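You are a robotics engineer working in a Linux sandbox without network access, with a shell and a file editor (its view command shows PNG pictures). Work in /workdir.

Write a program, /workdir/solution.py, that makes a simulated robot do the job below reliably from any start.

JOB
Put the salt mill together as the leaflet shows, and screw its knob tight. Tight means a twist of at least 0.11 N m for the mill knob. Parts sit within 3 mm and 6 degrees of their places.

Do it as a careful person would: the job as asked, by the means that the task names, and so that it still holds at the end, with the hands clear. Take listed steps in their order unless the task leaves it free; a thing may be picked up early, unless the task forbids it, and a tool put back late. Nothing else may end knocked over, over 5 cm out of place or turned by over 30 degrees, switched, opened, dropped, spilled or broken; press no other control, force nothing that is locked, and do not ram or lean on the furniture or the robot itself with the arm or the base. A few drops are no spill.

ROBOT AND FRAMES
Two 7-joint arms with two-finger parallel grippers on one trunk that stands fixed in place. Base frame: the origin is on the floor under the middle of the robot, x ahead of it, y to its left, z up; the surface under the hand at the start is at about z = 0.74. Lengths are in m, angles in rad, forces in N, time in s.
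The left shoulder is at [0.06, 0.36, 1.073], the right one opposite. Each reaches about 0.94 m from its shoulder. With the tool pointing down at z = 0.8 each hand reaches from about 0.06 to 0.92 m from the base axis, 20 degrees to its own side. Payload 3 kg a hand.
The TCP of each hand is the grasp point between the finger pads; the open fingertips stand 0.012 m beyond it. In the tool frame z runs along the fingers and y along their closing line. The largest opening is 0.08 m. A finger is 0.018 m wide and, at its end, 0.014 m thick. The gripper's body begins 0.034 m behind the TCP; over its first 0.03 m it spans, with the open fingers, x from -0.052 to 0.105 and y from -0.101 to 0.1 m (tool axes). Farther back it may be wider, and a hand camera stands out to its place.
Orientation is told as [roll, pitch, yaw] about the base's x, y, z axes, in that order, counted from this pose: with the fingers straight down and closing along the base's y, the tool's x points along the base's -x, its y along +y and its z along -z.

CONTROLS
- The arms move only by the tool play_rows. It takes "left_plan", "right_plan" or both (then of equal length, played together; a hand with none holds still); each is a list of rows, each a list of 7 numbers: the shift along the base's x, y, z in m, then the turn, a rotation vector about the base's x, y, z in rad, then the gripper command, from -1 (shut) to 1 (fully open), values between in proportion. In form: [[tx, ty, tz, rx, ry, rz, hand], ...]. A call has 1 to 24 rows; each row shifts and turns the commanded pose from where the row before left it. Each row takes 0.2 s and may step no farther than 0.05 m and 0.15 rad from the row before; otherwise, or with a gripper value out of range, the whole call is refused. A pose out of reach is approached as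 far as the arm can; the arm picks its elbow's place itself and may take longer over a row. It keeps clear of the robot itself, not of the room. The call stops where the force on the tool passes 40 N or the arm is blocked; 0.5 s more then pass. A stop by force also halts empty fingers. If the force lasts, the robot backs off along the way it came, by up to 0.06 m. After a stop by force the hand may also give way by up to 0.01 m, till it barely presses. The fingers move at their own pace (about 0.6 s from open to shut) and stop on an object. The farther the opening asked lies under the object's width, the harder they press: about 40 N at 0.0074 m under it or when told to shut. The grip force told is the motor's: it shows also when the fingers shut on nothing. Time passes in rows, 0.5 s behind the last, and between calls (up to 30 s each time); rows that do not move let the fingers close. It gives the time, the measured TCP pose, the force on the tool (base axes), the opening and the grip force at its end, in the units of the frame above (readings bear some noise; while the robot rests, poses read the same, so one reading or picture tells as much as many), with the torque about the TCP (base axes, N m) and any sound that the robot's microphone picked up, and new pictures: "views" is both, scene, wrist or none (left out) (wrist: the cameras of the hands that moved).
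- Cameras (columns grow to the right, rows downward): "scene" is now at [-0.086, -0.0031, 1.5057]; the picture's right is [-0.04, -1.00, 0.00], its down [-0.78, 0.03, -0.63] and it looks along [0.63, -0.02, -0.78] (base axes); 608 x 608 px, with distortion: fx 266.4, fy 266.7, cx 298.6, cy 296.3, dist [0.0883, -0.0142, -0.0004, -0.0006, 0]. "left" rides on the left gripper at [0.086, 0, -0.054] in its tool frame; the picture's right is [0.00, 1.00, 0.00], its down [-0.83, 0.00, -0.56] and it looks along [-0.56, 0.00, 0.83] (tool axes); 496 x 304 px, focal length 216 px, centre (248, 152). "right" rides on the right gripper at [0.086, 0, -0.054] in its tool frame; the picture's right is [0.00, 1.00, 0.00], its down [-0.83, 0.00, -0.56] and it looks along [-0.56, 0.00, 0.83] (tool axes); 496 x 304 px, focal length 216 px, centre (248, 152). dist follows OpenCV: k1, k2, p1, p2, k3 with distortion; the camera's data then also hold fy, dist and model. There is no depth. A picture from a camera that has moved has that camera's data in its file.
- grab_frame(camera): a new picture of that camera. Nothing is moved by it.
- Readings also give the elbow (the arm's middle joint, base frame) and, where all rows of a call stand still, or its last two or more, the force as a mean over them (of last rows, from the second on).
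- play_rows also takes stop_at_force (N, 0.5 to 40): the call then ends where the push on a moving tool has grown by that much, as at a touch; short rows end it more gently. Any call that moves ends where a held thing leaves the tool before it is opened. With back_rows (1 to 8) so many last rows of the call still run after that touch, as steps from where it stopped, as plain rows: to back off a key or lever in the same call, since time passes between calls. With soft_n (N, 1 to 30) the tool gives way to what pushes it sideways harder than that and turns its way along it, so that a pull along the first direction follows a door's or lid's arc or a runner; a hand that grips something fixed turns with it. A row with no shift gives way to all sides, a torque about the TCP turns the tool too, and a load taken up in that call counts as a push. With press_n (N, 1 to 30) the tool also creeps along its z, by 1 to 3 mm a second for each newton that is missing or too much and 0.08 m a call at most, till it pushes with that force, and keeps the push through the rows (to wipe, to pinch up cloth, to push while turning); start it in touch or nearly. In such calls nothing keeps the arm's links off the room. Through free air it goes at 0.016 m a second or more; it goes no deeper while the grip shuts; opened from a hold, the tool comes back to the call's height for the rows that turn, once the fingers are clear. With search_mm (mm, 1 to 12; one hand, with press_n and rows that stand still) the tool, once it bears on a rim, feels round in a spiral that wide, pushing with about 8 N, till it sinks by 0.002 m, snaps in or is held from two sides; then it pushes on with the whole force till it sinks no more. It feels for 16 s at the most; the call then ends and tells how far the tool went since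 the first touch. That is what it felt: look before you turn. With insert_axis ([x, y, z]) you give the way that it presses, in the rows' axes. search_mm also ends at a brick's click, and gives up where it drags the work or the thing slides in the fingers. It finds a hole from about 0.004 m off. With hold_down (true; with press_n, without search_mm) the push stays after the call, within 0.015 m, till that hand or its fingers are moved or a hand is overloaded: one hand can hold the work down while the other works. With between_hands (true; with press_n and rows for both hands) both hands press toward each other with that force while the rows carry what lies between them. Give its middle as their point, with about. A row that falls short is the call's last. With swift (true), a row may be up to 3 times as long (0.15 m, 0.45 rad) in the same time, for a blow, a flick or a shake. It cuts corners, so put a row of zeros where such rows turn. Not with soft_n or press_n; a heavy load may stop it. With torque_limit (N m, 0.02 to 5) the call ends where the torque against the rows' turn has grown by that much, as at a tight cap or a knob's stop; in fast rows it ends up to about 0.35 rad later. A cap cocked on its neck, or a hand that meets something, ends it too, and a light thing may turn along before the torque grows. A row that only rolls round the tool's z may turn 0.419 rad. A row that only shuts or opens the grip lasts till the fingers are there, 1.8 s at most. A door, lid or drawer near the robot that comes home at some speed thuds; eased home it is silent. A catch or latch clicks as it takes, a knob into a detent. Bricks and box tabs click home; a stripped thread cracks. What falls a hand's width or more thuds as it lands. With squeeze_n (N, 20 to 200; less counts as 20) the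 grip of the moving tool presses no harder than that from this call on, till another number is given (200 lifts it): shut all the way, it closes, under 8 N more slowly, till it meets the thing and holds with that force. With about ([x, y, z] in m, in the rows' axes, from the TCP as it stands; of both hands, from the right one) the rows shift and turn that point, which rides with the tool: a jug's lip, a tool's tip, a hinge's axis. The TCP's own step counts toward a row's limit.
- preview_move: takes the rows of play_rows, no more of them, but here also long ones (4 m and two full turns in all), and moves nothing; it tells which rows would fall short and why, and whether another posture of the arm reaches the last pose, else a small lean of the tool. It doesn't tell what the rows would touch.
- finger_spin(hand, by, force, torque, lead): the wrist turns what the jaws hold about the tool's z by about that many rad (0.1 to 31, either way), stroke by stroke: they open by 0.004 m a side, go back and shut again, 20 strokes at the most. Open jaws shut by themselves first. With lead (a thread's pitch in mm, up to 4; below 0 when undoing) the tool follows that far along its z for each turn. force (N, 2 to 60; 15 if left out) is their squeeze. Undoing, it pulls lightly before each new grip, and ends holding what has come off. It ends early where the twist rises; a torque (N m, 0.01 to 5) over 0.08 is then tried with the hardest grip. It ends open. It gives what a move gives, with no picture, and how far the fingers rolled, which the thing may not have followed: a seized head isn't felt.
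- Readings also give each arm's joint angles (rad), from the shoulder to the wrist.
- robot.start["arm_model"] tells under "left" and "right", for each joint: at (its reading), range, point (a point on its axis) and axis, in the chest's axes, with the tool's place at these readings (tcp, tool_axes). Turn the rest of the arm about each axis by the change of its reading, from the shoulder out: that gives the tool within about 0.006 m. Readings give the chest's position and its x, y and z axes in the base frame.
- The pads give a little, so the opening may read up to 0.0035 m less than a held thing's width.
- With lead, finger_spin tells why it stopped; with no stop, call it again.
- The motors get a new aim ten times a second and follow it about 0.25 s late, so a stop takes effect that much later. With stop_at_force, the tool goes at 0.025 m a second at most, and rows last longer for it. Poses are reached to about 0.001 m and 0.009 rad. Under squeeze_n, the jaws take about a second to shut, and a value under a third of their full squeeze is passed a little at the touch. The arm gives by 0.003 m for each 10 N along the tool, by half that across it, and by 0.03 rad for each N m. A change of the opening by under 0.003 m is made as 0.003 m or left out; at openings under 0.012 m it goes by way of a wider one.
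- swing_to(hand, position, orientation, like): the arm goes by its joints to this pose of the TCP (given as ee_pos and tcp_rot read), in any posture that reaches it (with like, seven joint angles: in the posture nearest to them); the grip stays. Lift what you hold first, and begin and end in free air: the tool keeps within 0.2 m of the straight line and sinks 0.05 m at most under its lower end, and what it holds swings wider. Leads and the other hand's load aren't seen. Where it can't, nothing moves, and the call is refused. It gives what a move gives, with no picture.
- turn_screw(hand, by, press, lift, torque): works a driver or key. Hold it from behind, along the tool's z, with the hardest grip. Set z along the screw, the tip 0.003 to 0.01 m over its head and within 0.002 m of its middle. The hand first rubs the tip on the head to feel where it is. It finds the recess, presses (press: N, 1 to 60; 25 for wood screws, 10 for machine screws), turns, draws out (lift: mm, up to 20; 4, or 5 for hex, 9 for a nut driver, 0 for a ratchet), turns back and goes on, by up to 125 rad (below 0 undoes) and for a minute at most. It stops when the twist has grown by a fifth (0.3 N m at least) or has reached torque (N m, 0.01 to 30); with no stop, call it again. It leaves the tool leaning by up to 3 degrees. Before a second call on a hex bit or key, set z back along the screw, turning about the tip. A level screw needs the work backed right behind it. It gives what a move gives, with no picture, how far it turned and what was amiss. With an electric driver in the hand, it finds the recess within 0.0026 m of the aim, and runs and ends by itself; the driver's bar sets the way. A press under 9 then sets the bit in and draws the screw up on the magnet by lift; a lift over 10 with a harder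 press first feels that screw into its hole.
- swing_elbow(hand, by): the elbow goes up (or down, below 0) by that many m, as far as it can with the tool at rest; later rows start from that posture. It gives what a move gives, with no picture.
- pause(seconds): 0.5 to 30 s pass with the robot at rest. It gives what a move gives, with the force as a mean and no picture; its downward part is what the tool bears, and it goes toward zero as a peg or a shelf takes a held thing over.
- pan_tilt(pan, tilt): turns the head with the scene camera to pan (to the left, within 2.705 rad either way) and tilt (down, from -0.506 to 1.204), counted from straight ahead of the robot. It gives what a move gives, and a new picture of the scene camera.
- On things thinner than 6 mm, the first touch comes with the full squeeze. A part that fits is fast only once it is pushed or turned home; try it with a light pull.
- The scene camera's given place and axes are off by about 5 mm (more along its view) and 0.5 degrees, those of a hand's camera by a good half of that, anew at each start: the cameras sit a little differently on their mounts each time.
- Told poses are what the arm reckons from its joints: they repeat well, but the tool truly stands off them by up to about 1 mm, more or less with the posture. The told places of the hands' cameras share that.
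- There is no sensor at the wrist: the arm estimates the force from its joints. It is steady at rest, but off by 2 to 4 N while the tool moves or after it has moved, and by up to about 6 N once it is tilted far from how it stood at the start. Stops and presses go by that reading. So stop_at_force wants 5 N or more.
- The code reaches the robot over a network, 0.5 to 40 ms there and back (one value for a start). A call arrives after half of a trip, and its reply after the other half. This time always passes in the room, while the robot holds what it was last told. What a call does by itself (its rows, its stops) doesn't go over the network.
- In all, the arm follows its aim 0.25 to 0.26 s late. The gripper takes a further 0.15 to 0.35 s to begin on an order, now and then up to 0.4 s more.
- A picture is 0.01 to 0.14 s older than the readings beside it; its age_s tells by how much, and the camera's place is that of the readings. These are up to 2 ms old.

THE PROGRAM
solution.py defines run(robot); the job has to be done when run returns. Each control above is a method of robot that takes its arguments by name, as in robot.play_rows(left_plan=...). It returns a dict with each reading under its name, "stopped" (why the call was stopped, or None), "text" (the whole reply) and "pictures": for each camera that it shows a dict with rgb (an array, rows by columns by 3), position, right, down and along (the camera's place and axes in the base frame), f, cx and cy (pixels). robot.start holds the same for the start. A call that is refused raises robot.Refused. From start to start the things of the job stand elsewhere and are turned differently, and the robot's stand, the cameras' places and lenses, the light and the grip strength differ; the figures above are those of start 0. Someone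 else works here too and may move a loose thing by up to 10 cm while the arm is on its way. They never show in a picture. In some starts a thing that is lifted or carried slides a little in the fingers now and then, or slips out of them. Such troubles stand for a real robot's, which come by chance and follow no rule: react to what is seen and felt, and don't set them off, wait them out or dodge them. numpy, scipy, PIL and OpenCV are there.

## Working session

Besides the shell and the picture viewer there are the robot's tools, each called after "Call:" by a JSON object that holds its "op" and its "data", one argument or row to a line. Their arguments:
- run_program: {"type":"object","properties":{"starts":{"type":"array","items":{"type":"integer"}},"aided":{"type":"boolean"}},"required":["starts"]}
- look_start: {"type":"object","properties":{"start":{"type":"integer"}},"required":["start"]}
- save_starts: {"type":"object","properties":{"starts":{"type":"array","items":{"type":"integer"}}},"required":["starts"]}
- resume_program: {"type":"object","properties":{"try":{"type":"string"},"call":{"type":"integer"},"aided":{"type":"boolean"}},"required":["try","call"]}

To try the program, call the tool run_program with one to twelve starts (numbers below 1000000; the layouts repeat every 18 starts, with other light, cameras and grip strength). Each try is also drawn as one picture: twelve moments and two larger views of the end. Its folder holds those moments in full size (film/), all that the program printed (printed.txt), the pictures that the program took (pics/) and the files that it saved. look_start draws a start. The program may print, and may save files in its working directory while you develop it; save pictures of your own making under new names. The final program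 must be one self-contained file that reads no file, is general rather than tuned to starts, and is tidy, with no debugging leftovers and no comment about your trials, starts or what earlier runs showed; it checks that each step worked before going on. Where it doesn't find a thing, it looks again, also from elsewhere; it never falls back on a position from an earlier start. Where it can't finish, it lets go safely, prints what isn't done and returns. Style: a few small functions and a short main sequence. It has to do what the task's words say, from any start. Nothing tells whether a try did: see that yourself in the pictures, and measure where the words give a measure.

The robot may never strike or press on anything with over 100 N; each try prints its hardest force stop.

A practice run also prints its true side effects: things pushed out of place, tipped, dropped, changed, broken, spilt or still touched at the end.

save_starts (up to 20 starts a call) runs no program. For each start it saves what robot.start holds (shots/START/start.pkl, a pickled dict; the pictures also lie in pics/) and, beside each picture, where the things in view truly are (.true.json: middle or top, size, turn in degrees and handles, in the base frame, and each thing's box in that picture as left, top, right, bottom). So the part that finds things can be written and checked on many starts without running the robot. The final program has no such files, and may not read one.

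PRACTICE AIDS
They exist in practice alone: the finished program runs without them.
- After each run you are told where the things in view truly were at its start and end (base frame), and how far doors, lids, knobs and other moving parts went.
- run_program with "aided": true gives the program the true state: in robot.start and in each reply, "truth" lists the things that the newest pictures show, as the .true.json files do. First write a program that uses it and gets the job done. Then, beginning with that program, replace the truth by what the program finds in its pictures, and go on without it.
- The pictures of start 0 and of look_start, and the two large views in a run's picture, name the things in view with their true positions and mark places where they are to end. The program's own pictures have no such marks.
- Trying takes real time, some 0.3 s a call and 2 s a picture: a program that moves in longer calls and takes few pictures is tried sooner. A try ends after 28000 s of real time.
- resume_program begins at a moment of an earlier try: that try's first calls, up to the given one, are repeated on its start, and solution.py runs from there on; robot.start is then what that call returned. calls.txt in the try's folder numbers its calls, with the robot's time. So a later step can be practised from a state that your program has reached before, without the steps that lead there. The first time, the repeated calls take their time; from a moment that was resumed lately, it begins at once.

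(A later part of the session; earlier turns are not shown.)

View /workdir/v/m0.png

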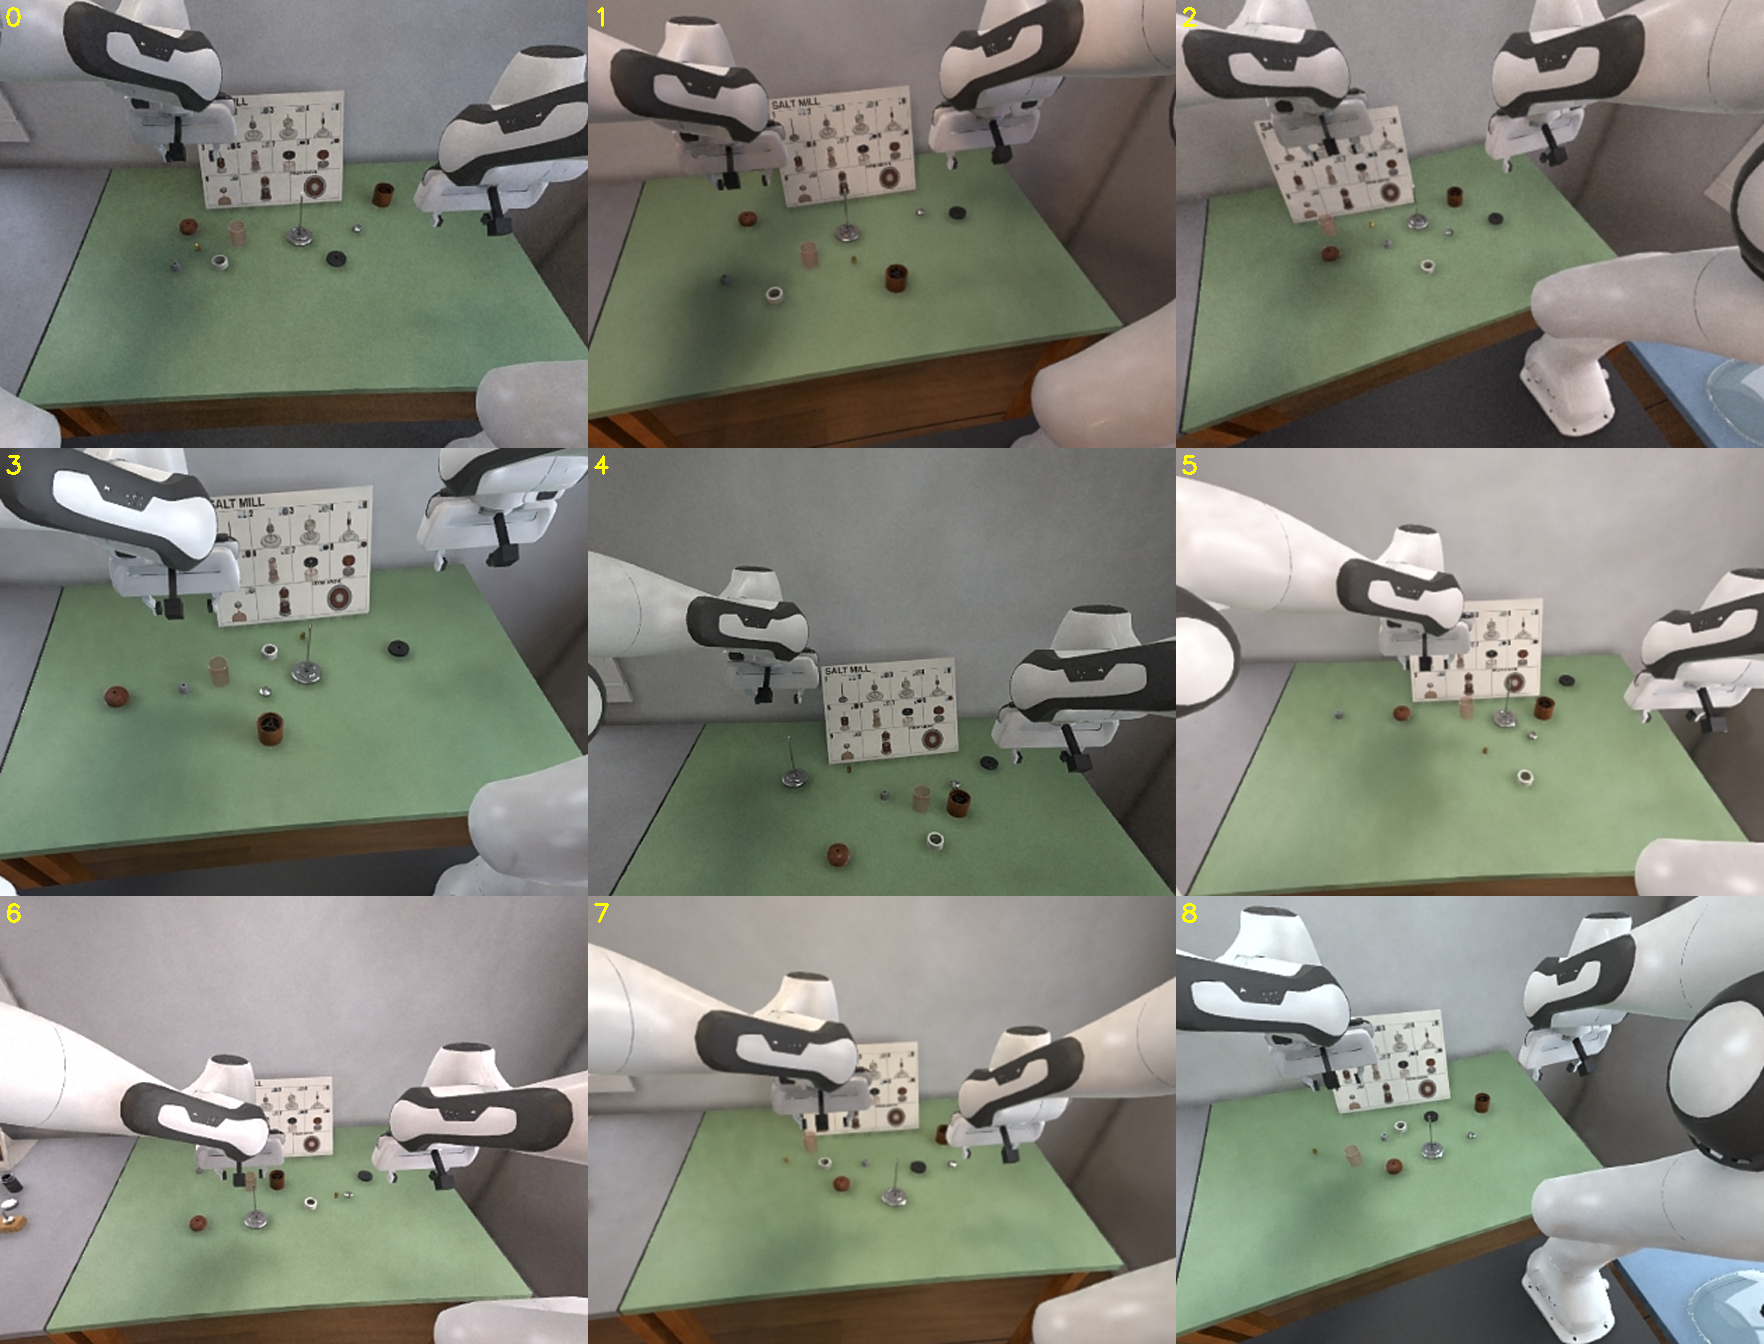

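View /workdir/v/m1.png

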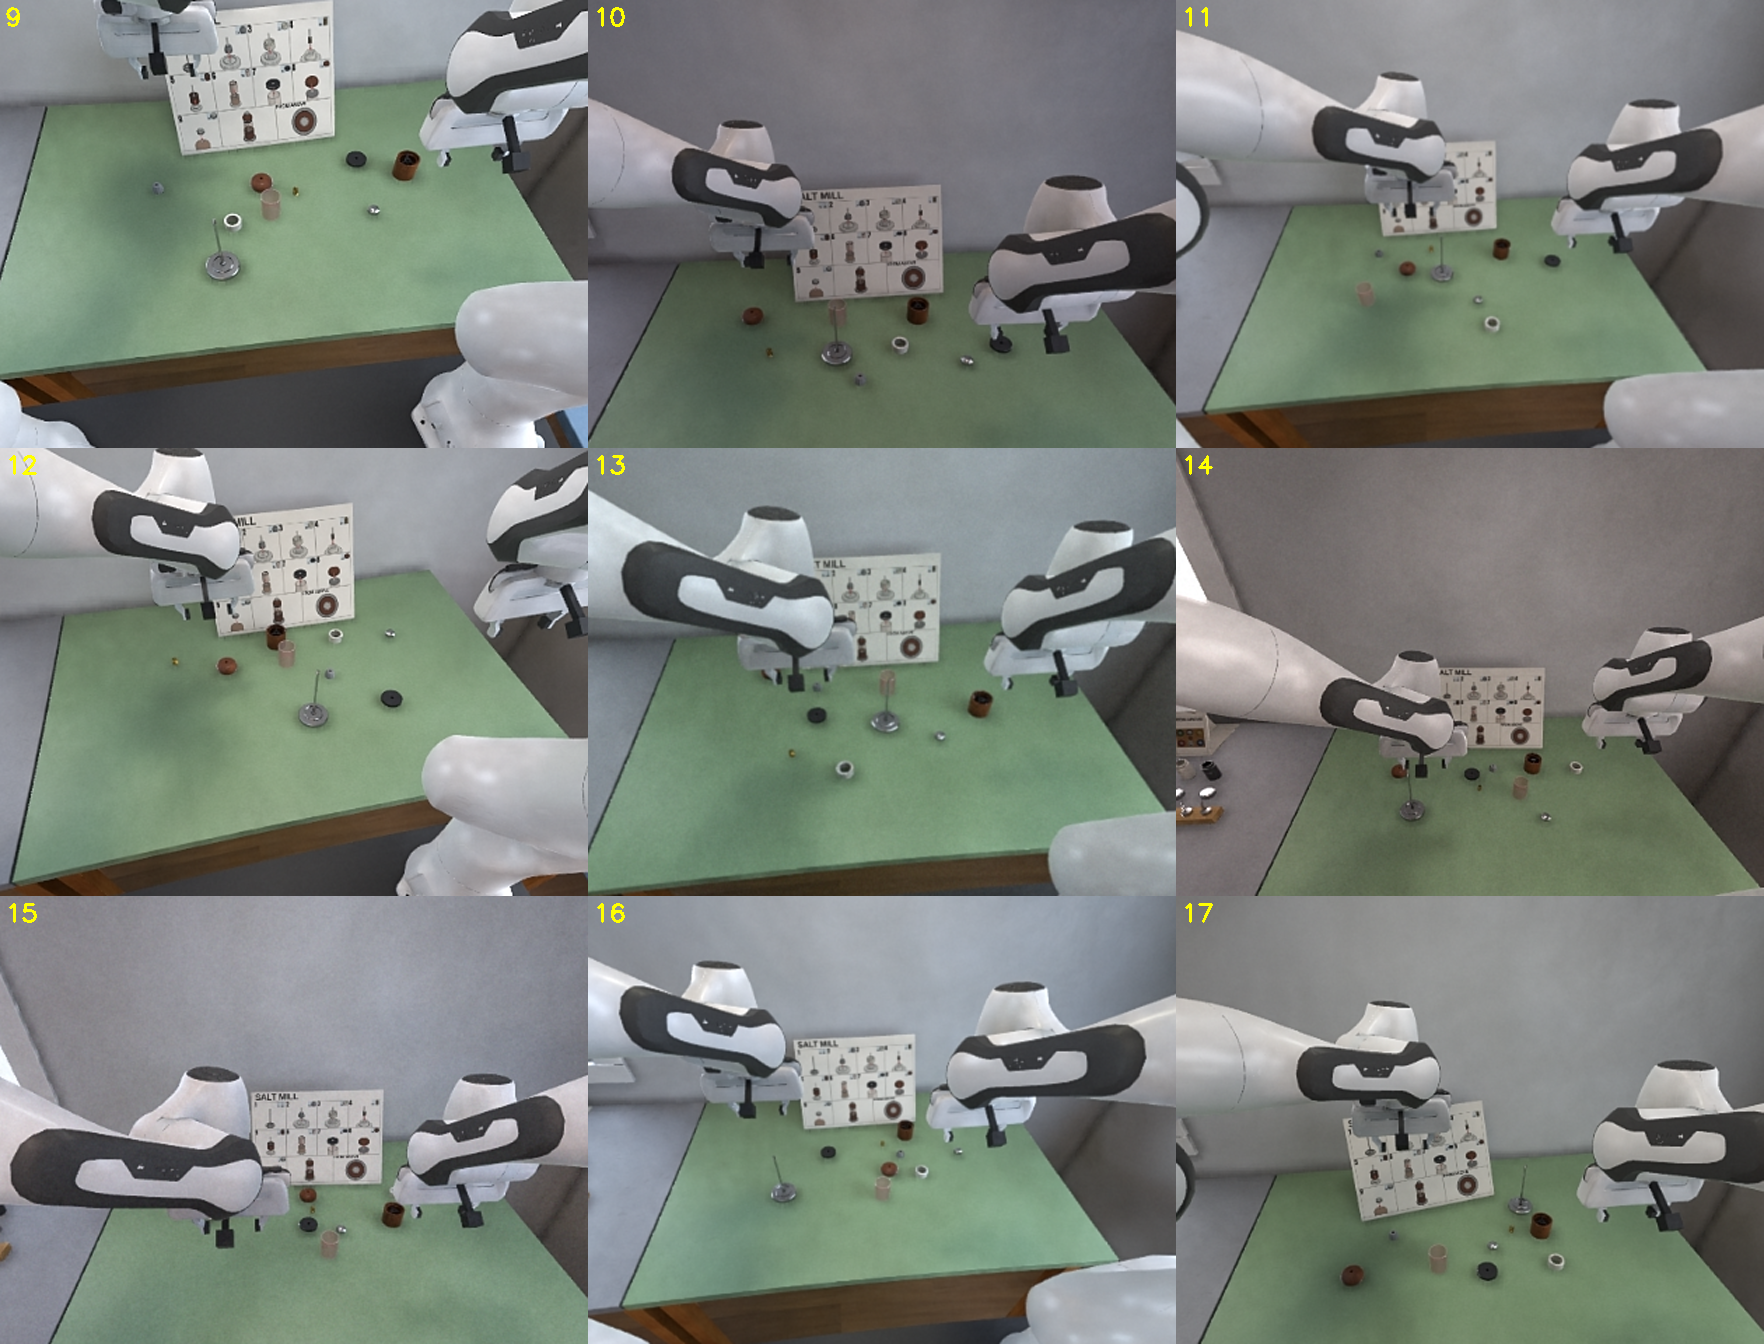

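```bash
cd /workdir; cat > lib0.py <<'E'
import numpy as np, cv2, pickle, math
from scipy.spatial.transform import Rotation as Rot
R0=np.diag([-1.,1.,-1.])
def rmat(rpy): return Rot.from_euler('xyz',rpy).as_matrix()
class Bot:
    def __init__(s,robot):
        s.r=robot; s.last=robot.start; s.grip={'left':1.,'right':1.}
        s.truth={}
        s.upd(robot.start)
    def upd(s,o):
        s.last=o
        t=o.get('truth')
        if t:
            if isinstance(t,dict): t=t.get('things',t)
            for x in t: s.truth[x['name']]=x
        return o
    def pos(s,h): return np.array(s.last[h+'_ee_pos'])
    def rot(s,h): return rmat(s.last[h+'_tcp_rot'])
    def move(s,h,p=None,rpy=None,grip=None,step=0.045,rstep=0.14,**kw):
        p0=s.pos(h); r0=s.rot(h)
        p=p0 if p is None else np.array(p,float)
        r=r0 if rpy is None else rmat(rpy)
        if grip is not None: s.grip[h]=grip
        dv=Rot.from_matrix(r@r0.T).as_rotvec(); dp=p-p0
        n=max(1,int(math.ceil(max(np.linalg.norm(dp)/step,np.linalg.norm(dv)/rstep))))
        row=list(map(float,dp/n))+list(map(float,dv/n))+[s.grip[h]]
        while n>0:
            k=min(n,24); n-=k
            o=s.upd(s.r.play_rows(**{h+'_plan':[row]*k},**kw))
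            if o['stopped']: print('STOP',o['stopped']); break
        return o
    def frame(s,h):
        o=s.r.grab_frame(camera=h)
        t=o.get('truth')
        if t:
            if isinstance(t,dict): t=t.get('things',t)
            for x in t: s.truth[x['name']]=x
        return o['pictures'][h]
E
cat > main0.py <<'E'
def run(robot):
    b=Bot(robot)
    print(robot.start['truth'])
    T=dict(b.truth)
    L=np.array(T['salt mill leaflet']['centre'])
    b.move('left',[0.5,0.45,1.1])
    o=b.move('right',[0.70,-0.015,1.02],[0,-0.6,0]); print(o['text'])
    o=robot.grab_frame(camera='right'); print(o.keys()); print(o['text'])
    for z in (0.99,0.92,0.85):
        for y in (0.10,-0.015,-0.13):
            x=0.83+(z-0.92)*0.35
            if z<0.95 : b.move('right',[x,y,0.99],[0,-0.6,0])
            if z<0.9: z2=0.92; pit=-0.25; x=0.80
            else: z2=z; pit=-0.6
            if z==0.92: z2=0.94;pit=-0.55
            b.move('right',[x,y,z2],[0,pit,0])
            b.frame('right')
            b.move('right',[x,y,1.0],[0,-0.6,0])
E
cat lib0.py main0.py > solution.py
```

```text
(no output)
```

Call:
{"op": "run_program", "data": {
  "starts": [0],
  "aided": true
}}

```text
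start 0: the program ran to its end; ended at 36 s after 36 calls; force stops 0; side effects: none; picture: runs/002_start0/film.png
truly, at the start (base frame, m): mill foot middle [0.678, -0.086, 0.821], turned -164.0 degrees; grinding cone middle [0.579, 0.25, 0.749], turned -19.0 degrees; grinding ring middle [0.587, 0.133, 0.75], turned -85.0 degrees; mill spring middle [0.643, 0.198, 0.749], turned -124.0 degrees; mill housing middle [0.826, -0.351, 0.765], turned -156.0 degrees; clear barrel middle [0.673, 0.087, 0.77], turned 153.0 degrees; barrel plate middle [0.587, -0.179, 0.747], turned 10.0 degrees; mill head middle [0.726, 0.231, 0.753], turned -59.0 degrees; mill knob middle [0.702, -0.253, 0.749], turned -19.0 degrees; salt mill leaflet middle [0.919, -0.015, 0.873], turned -87.0 degrees
truly, at the end (base frame, m): mill foot middle [0.678, -0.086, 0.821], turned -164.0 degrees; grinding cone middle [0.579, 0.25, 0.749], turned -19.0 degrees; grinding ring middle [0.587, 0.133, 0.75], turned -85.0 degrees; mill spring middle [0.643, 0.198, 0.749], turned -124.0 degrees; mill housing middle [0.826, -0.351, 0.765], turned -156.0 degrees; clear barrel middle [0.673, 0.087, 0.77], turned 153.0 degrees; barrel plate middle [0.587, -0.179, 0.747], turned 10.0 degrees; mill head middle [0.726, 0.231, 0.753], turned -59.0 degrees; mill knob middle [0.702, -0.253, 0.749], turned -19.0 degrees; salt mill leaflet middle [0.919, -0.015, 0.873], turned -87.0 degrees
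[{'name': 'mill foot', 'centre': [0.678, -0.086, 0.821], 'size': [0.074, 0.074, 0.163], 'yaw': -164.0, 'tilt': 0, 'foot_top_z': [0.74, 0.903]}, {'name': 'grinding cone', 'centre': [0.579, 0.25, 0.749], 'size': [0.026, 0.026, 0.019], 'yaw': -19.0, 'tilt': 0, 'foot_top_z': [0.74, 0.759]}, {'name': 'grinding ring', 'centre': [0.587, 0.133, 0.75], 'size': [0.04, 0.04, 0.02], 'yaw': -85.0, 'tilt': 0, 'foot_top_z': [0.74, 0.76]}, {'name': 'mill spring', 'centre': [0.643, 0.198, 0.749], 'size': [0.013, 0.013, 0.019], 'yaw': -124.0, 'tilt': 0, 'foot_top_z': [0.74, 0.759]}, {'name': 'mill housing', 'centre': [0.826, -0.351, 0.765], 'size': [0.057, 0.057, 0.05], 'yaw': -156.0, 'tilt': 0, 'foot_top_z': [0.74, 0.79]}, {'name': 'clear barrel', 'centre': [0.673, 0.087, 0.77], 'size': [0.048, 0.048, 0.06], 'yaw': 153.0, 'tilt': 0, 'foot_top_z': [0.74, 0.8]}, {'name': 'barrel plate', 'centre': [0.587, -0.179, 0.747], 'size': [0.053, 0.053, 0.015], 'yaw': 10.0, 'tilt': 0, 'foot_top_z': [0.74, 0.755]}, {'name': 'mill head', 'centre': [0.726, 0.231, 0.753], 'size': [0.058, 0.058, 0.026], 'yaw': -59.0, 'tilt': 0, 'foot_top_z': [0.74, 0.766]}, {'name': 'mill knob', 'centre': [0.702, -0.253, 0.749], 'size': [0.026, 0.026, 0.018], 'yaw': -19.0, 'tilt': 0, 'foot_top_z': [0.74, 0.758]}, {'name': 'salt mill leaflet', 'centre': [0.919, -0.015, 0.873], 'size': [0.42, 0.193, 0.265], 'yaw': -87.0, 'tilt': 0, 'foot_top_z': [0.74, 1.005]}]
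clock: 5.5
left_ee_pos: [0.5006, 0.45, 1.1]
left_tcp_rot: [0.0, 0.0, 0.002]
left_ft_force: [0.6, 2.5, 0.0]
left_ft_torque: [-0.47, 0.02, -0.11]
left_width: 0.08
left_gripper_force: 0.0
left_joint angles: [-0.042, -0.319, -0.147, 2.335, -0.051, 1.124, -0.159]
left_elbow: [0.0381, 0.3708, 1.3991]
right_ee_pos: [0.7001, -0.0162, 1.0204]
right_tcp_rot: [0.0, -0.601, -0.004]
right_ft_force: [-0.4, 3.3, 2.2]
right_ft_torque: [-0.56, -0.02, 0.04]
right_width: 0.08
right_gripper_force: 0.1
right_joint angles: [0.288, 0.414, 0.244, 1.803, -0.799, 0.522, 1.114]
right_elbow: [0.2461, -0.284, 1.3299]
right joints allow a turn about the tool's z of: [1.047, -4.887]
chest position: [0.0001, 0.0003, 1.073]
chest axes: [[1.0, 0.0, 0.0], [0.0, 1.0, -0.0001], [0.0, 0.0001, 1.0]]
head pan, tilt: [-0.038, 0.895]
dict_keys(['stopped', 'text', 'taken', 'truth', 'pictures'])
taken
```

```bash
cd /workdir; ls -R runs/002_start0 | head -60; cat > mont.py <<'E'
import sys,cv2,numpy as np,glob
out=sys.argv[1]; cols=int(sys.argv[2]); sc=float(sys.argv[3]); fs=sys.argv[4:]
ims=[]
for f in fs:
    im=cv2.imread(f)
    if 'left' in f or 'right' in f: im=im[::-1,::-1]
    im=cv2.resize(im,None,fx=sc,fy=sc,interpolation=cv2.INTER_CUBIC)
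    cv2.putText(im,f.split('/')[-1][:-4],(3,14),0,0.5,(0,255,255),1)
    ims.append(im)
H=max(i.shape[0] for i in ims);W=max(i.shape[1] for i in ims)
ims=[cv2.copyMakeBorder(i,0,H-i.shape[0],0,W-i.shape[1],0) for i in ims]
while len(ims)%cols: ims.append(np.zeros_like(ims[0]))
cv2.imwrite(out,np.vstack([np.hstack(ims[i:i+cols]) for i in range(0,len(ims),cols)]))
E
python3 mont.py v/a.png 3 1.3 $(ls runs/002_start0/pics/*right.png | tail -9)
```

```text
runs/002_start0:
calls.txt
film
film.png
pics
printed.txt
solution.py

runs/002_start0/film:
00_0s.png
01_5s.png
02_5s.png
03_11s.png
04_17s.png
05_17s.png
06_22s.png
07_22s.png
08_28s.png
09_34s.png
10_34s.png
11_36s.png

runs/002_start0/pics:
000_left.json
000_left.png
000_right.json
000_right.png
000_scene.json
000_scene.png
004_right.json
004_right.png
006_right.json
006_right.png
010_right.json
010_right.png
013_right.json
013_right.png
018_right.json
018_right.png
022_right.json
022_right.png
027_right.json
027_right.png
032_right.json
032_right.png
036_right.json
036_right.png
041_right.json
041_right.png
```

View /workdir/v/a.png

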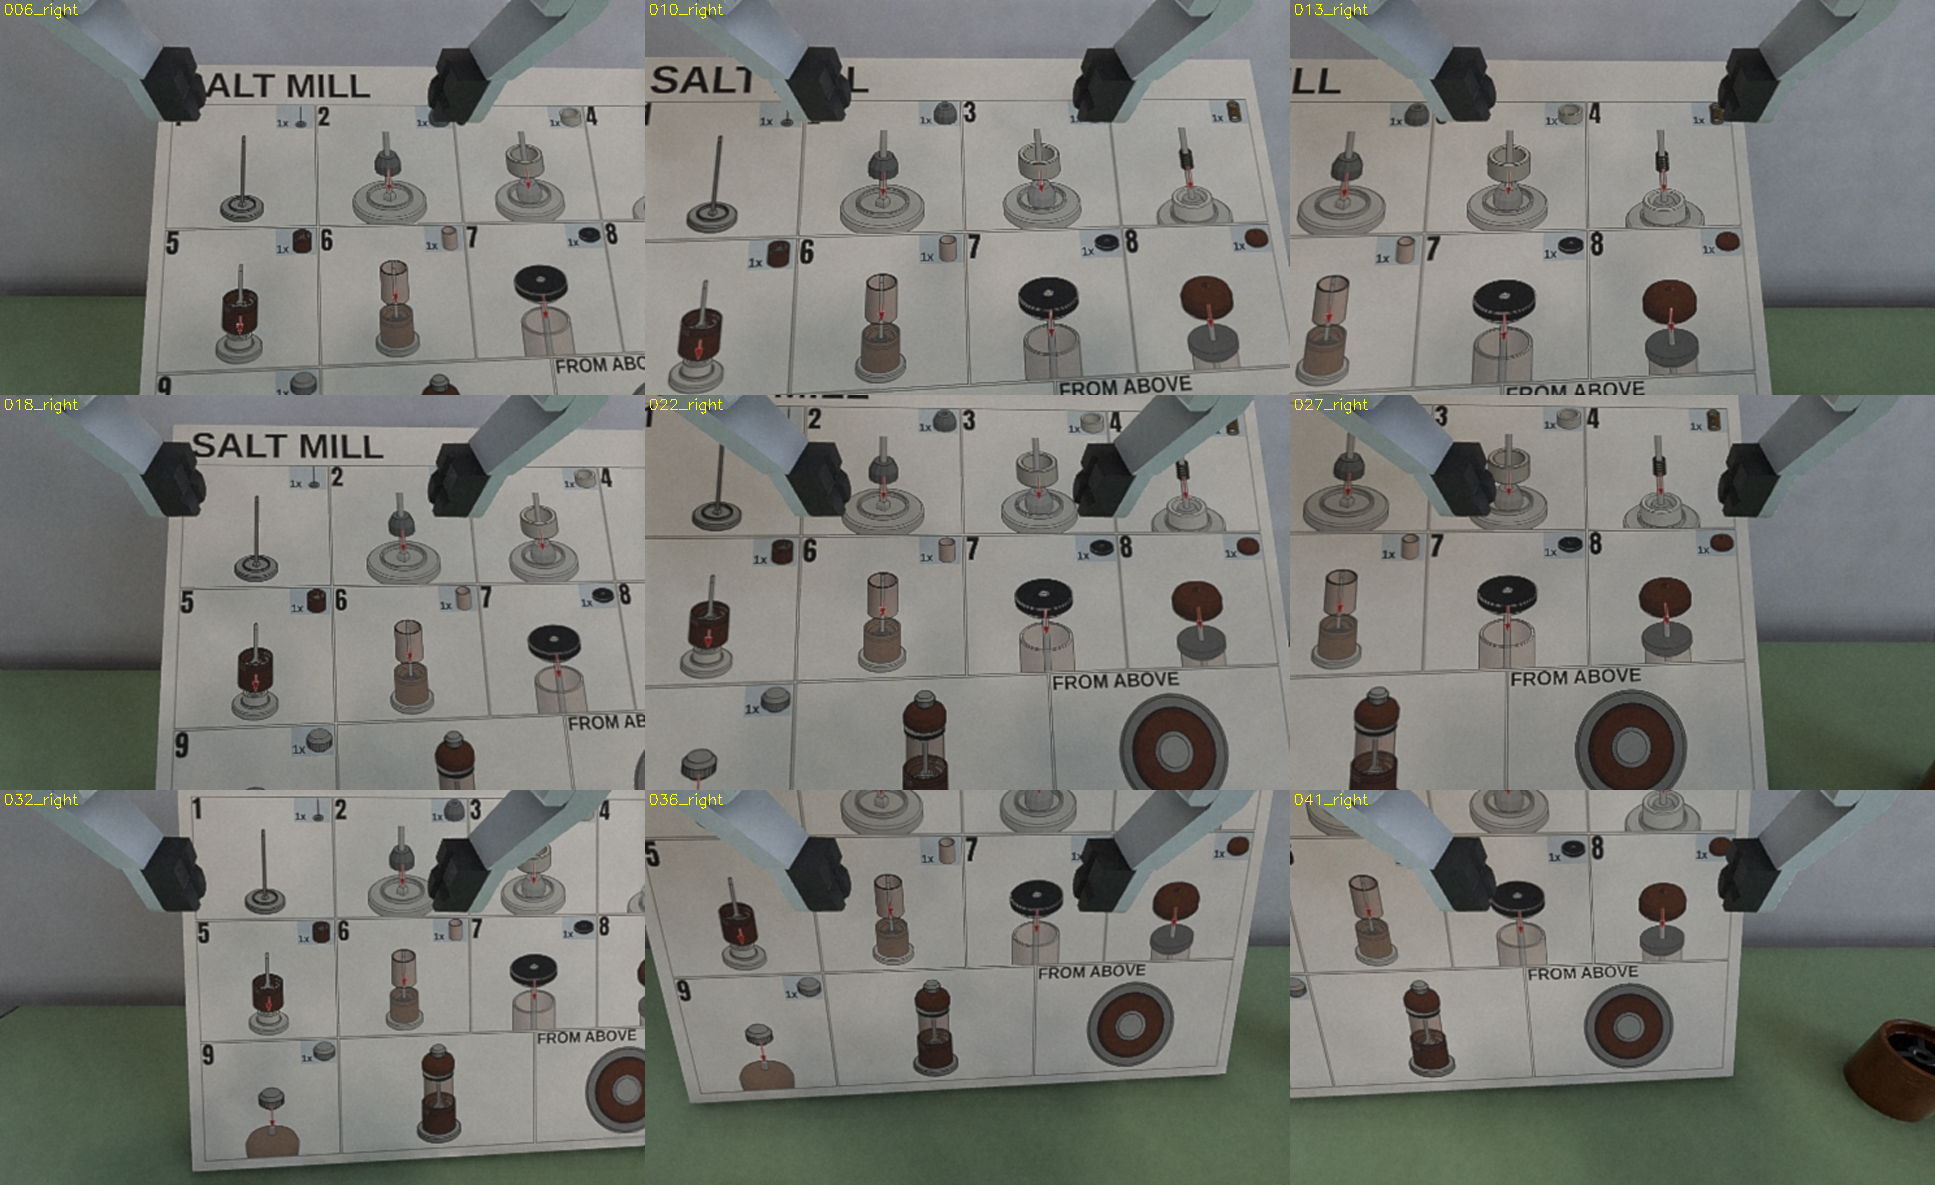

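```bash
cd /workdir; python3 - <<'E'
import cv2,numpy as np
im=cv2.imread('runs/002_start0/pics/010_right.png')[::-1,::-1]
a=cv2.resize(im[70:304,0:496],None,fx=3.6,fy=3.6,interpolation=cv2.INTER_LANCZOS4)
a=np.clip(a*1.5,0,255).astype(np.uint8)
cv2.imwrite('v/a.png',a)
E
cat > main0.py <<'E'
def run(robot):
    b=Bot(robot)
    T=dict(b.truth)
    for n in ['mill foot','grinding cone','grinding ring','mill spring','mill housing','clear barrel','barrel plate','mill head','mill knob']:
        c=np.array(T[n]['centre']); top=T[n]['foot_top_z'][1]
        h='left' if c[1]>0 else 'right'
        other='right' if h=='left' else 'left'
        b.move(other,[0.45,0.45 if other=='left' else -0.45,1.05],[0,0,0])
        b.move(h,[c[0],c[1],1.0],[0,0,0])
        if n=='mill foot':
            b.move(h,[c[0],c[1],top+0.01],[0,0,0]); b.frame(h)
            b.move(h,[c[0]+0.05,c[1],top+0.03],[0,0.5,0]); b.frame(h)
            b.move(h,[c[0]-0.09,c[1],top+0.03],[0,0,0])
            b.move(h,[c[0]-0.07,c[1],0.77],[0,-0.4,0]); b.frame(h)
            b.move(h,[c[0]-0.09,c[1],top+0.05],[0,0,0])
            continue
        b.move(h,[c[0],c[1],top+0.005],[0,0,0]); b.frame(h)
        b.move(h,[c[0]+0.035,c[1],top+0.03],[0,0.4,0]); b.frame(h)
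        b.move(h,[c[0],c[1],1.0],[0,0,0])
E
cat lib0.py main0.py > solution.py
```

```text
(no output)
```

View /workdir/v/a.png

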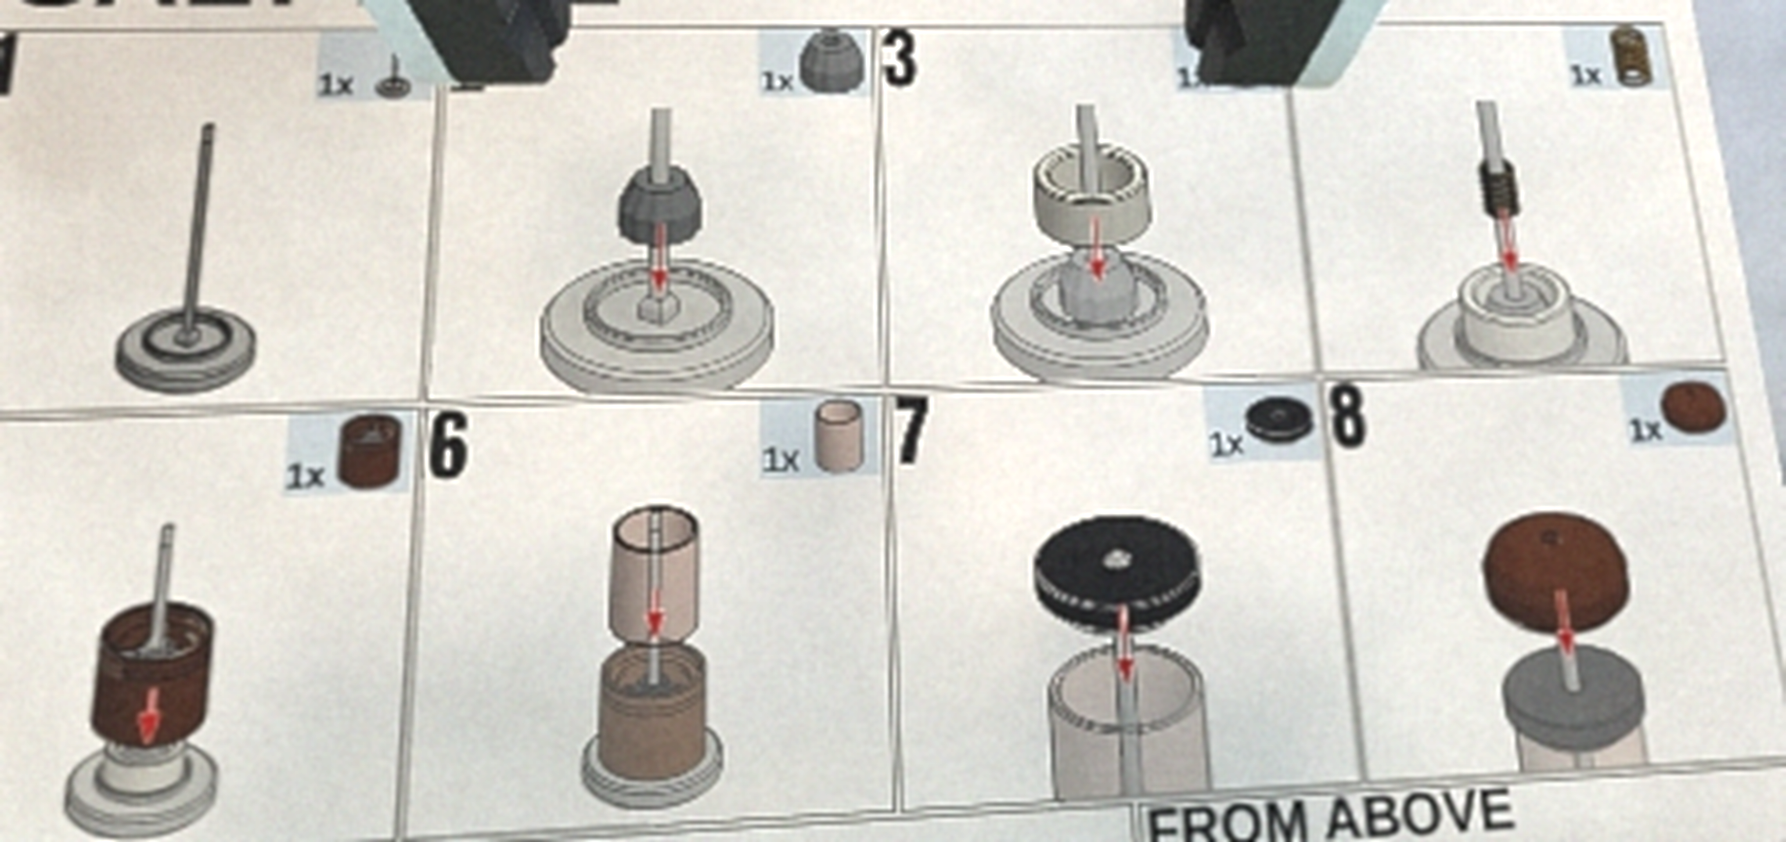

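Call:
{"op": "run_program", "data": {
  "starts": [10],
  "aided": true
}}

```text
start 10: the program ran to its end; ended at 87 s after 66 calls; force stops 0; side effects: none; picture: runs/003_start10/film.png
truly, at the start (base frame, m): mill foot middle [0.615, 0.029, 0.821], turned 0.0 degrees; grinding cone middle [0.535, -0.024, 0.749], turned 56.0 degrees; grinding ring middle [0.629, -0.126, 0.75], turned -52.0 degrees; mill spring middle [0.627, 0.192, 0.749], turned -73.0 degrees; mill housing middle [0.735, -0.185, 0.765], turned -4.0 degrees; clear barrel middle [0.734, 0.026, 0.77], turned 68.0 degrees; barrel plate middle [0.621, -0.373, 0.747], turned 104.0 degrees; mill head middle [0.756, 0.251, 0.753], turned 105.0 degrees; mill knob middle [0.574, -0.279, 0.749], turned -118.0 degrees; salt mill leaflet middle [0.919, -0.061, 0.873], turned -88.0 degrees
truly, at the end (base frame, m): mill foot middle [0.615, 0.029, 0.821], turned 0.0 degrees; grinding cone middle [0.534, -0.025, 0.749], turned 56.0 degrees; grinding ring middle [0.629, -0.126, 0.75], turned -52.0 degrees; mill spring middle [0.679, 0.213, 0.749], turned -76.0 degrees; mill housing middle [0.735, -0.185, 0.765], turned -4.0 degrees; clear barrel middle [0.734, 0.026, 0.77], turned 68.0 degrees; barrel plate middle [0.621, -0.373, 0.747], turned 104.0 degrees; mill head middle [0.756, 0.251, 0.753], turned 105.0 degrees; mill knob middle [0.574, -0.279, 0.749], turned -118.0 degrees; salt mill leaflet middle [0.919, -0.061, 0.873], turned -88.0 degrees
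```

```bash
cd /workdir; ls runs/003_start10/pics/*.png | tail -19 | tr '\n' ' '; python3 mont.py v/a.png 3 1.3 $(ls runs/003_start10/pics/*.png | tail -19 | head -9);  python3 mont.py v/b.png 3 1.3 $(ls runs/003_start10/pics/*.png | tail -10)
```

```text
runs/003_start10/pics/004_left.png runs/003_start10/pics/007_left.png runs/003_start10/pics/010_left.png runs/003_start10/pics/017_right.png runs/003_start10/pics/019_right.png runs/003_start10/pics/025_right.png runs/003_start10/pics/027_right.png runs/003_start10/pics/034_left.png runs/003_start10/pics/036_left.png runs/003_start10/pics/042_right.png runs/003_start10/pics/044_right.png runs/003_start10/pics/051_left.png runs/003_start10/pics/053_left.png runs/003_start10/pics/059_right.png runs/003_start10/pics/061_right.png runs/003_start10/pics/068_left.png runs/003_start10/pics/070_left.png runs/003_start10/pics/076_right.png runs/003_start10/pics/078_right.png 
```

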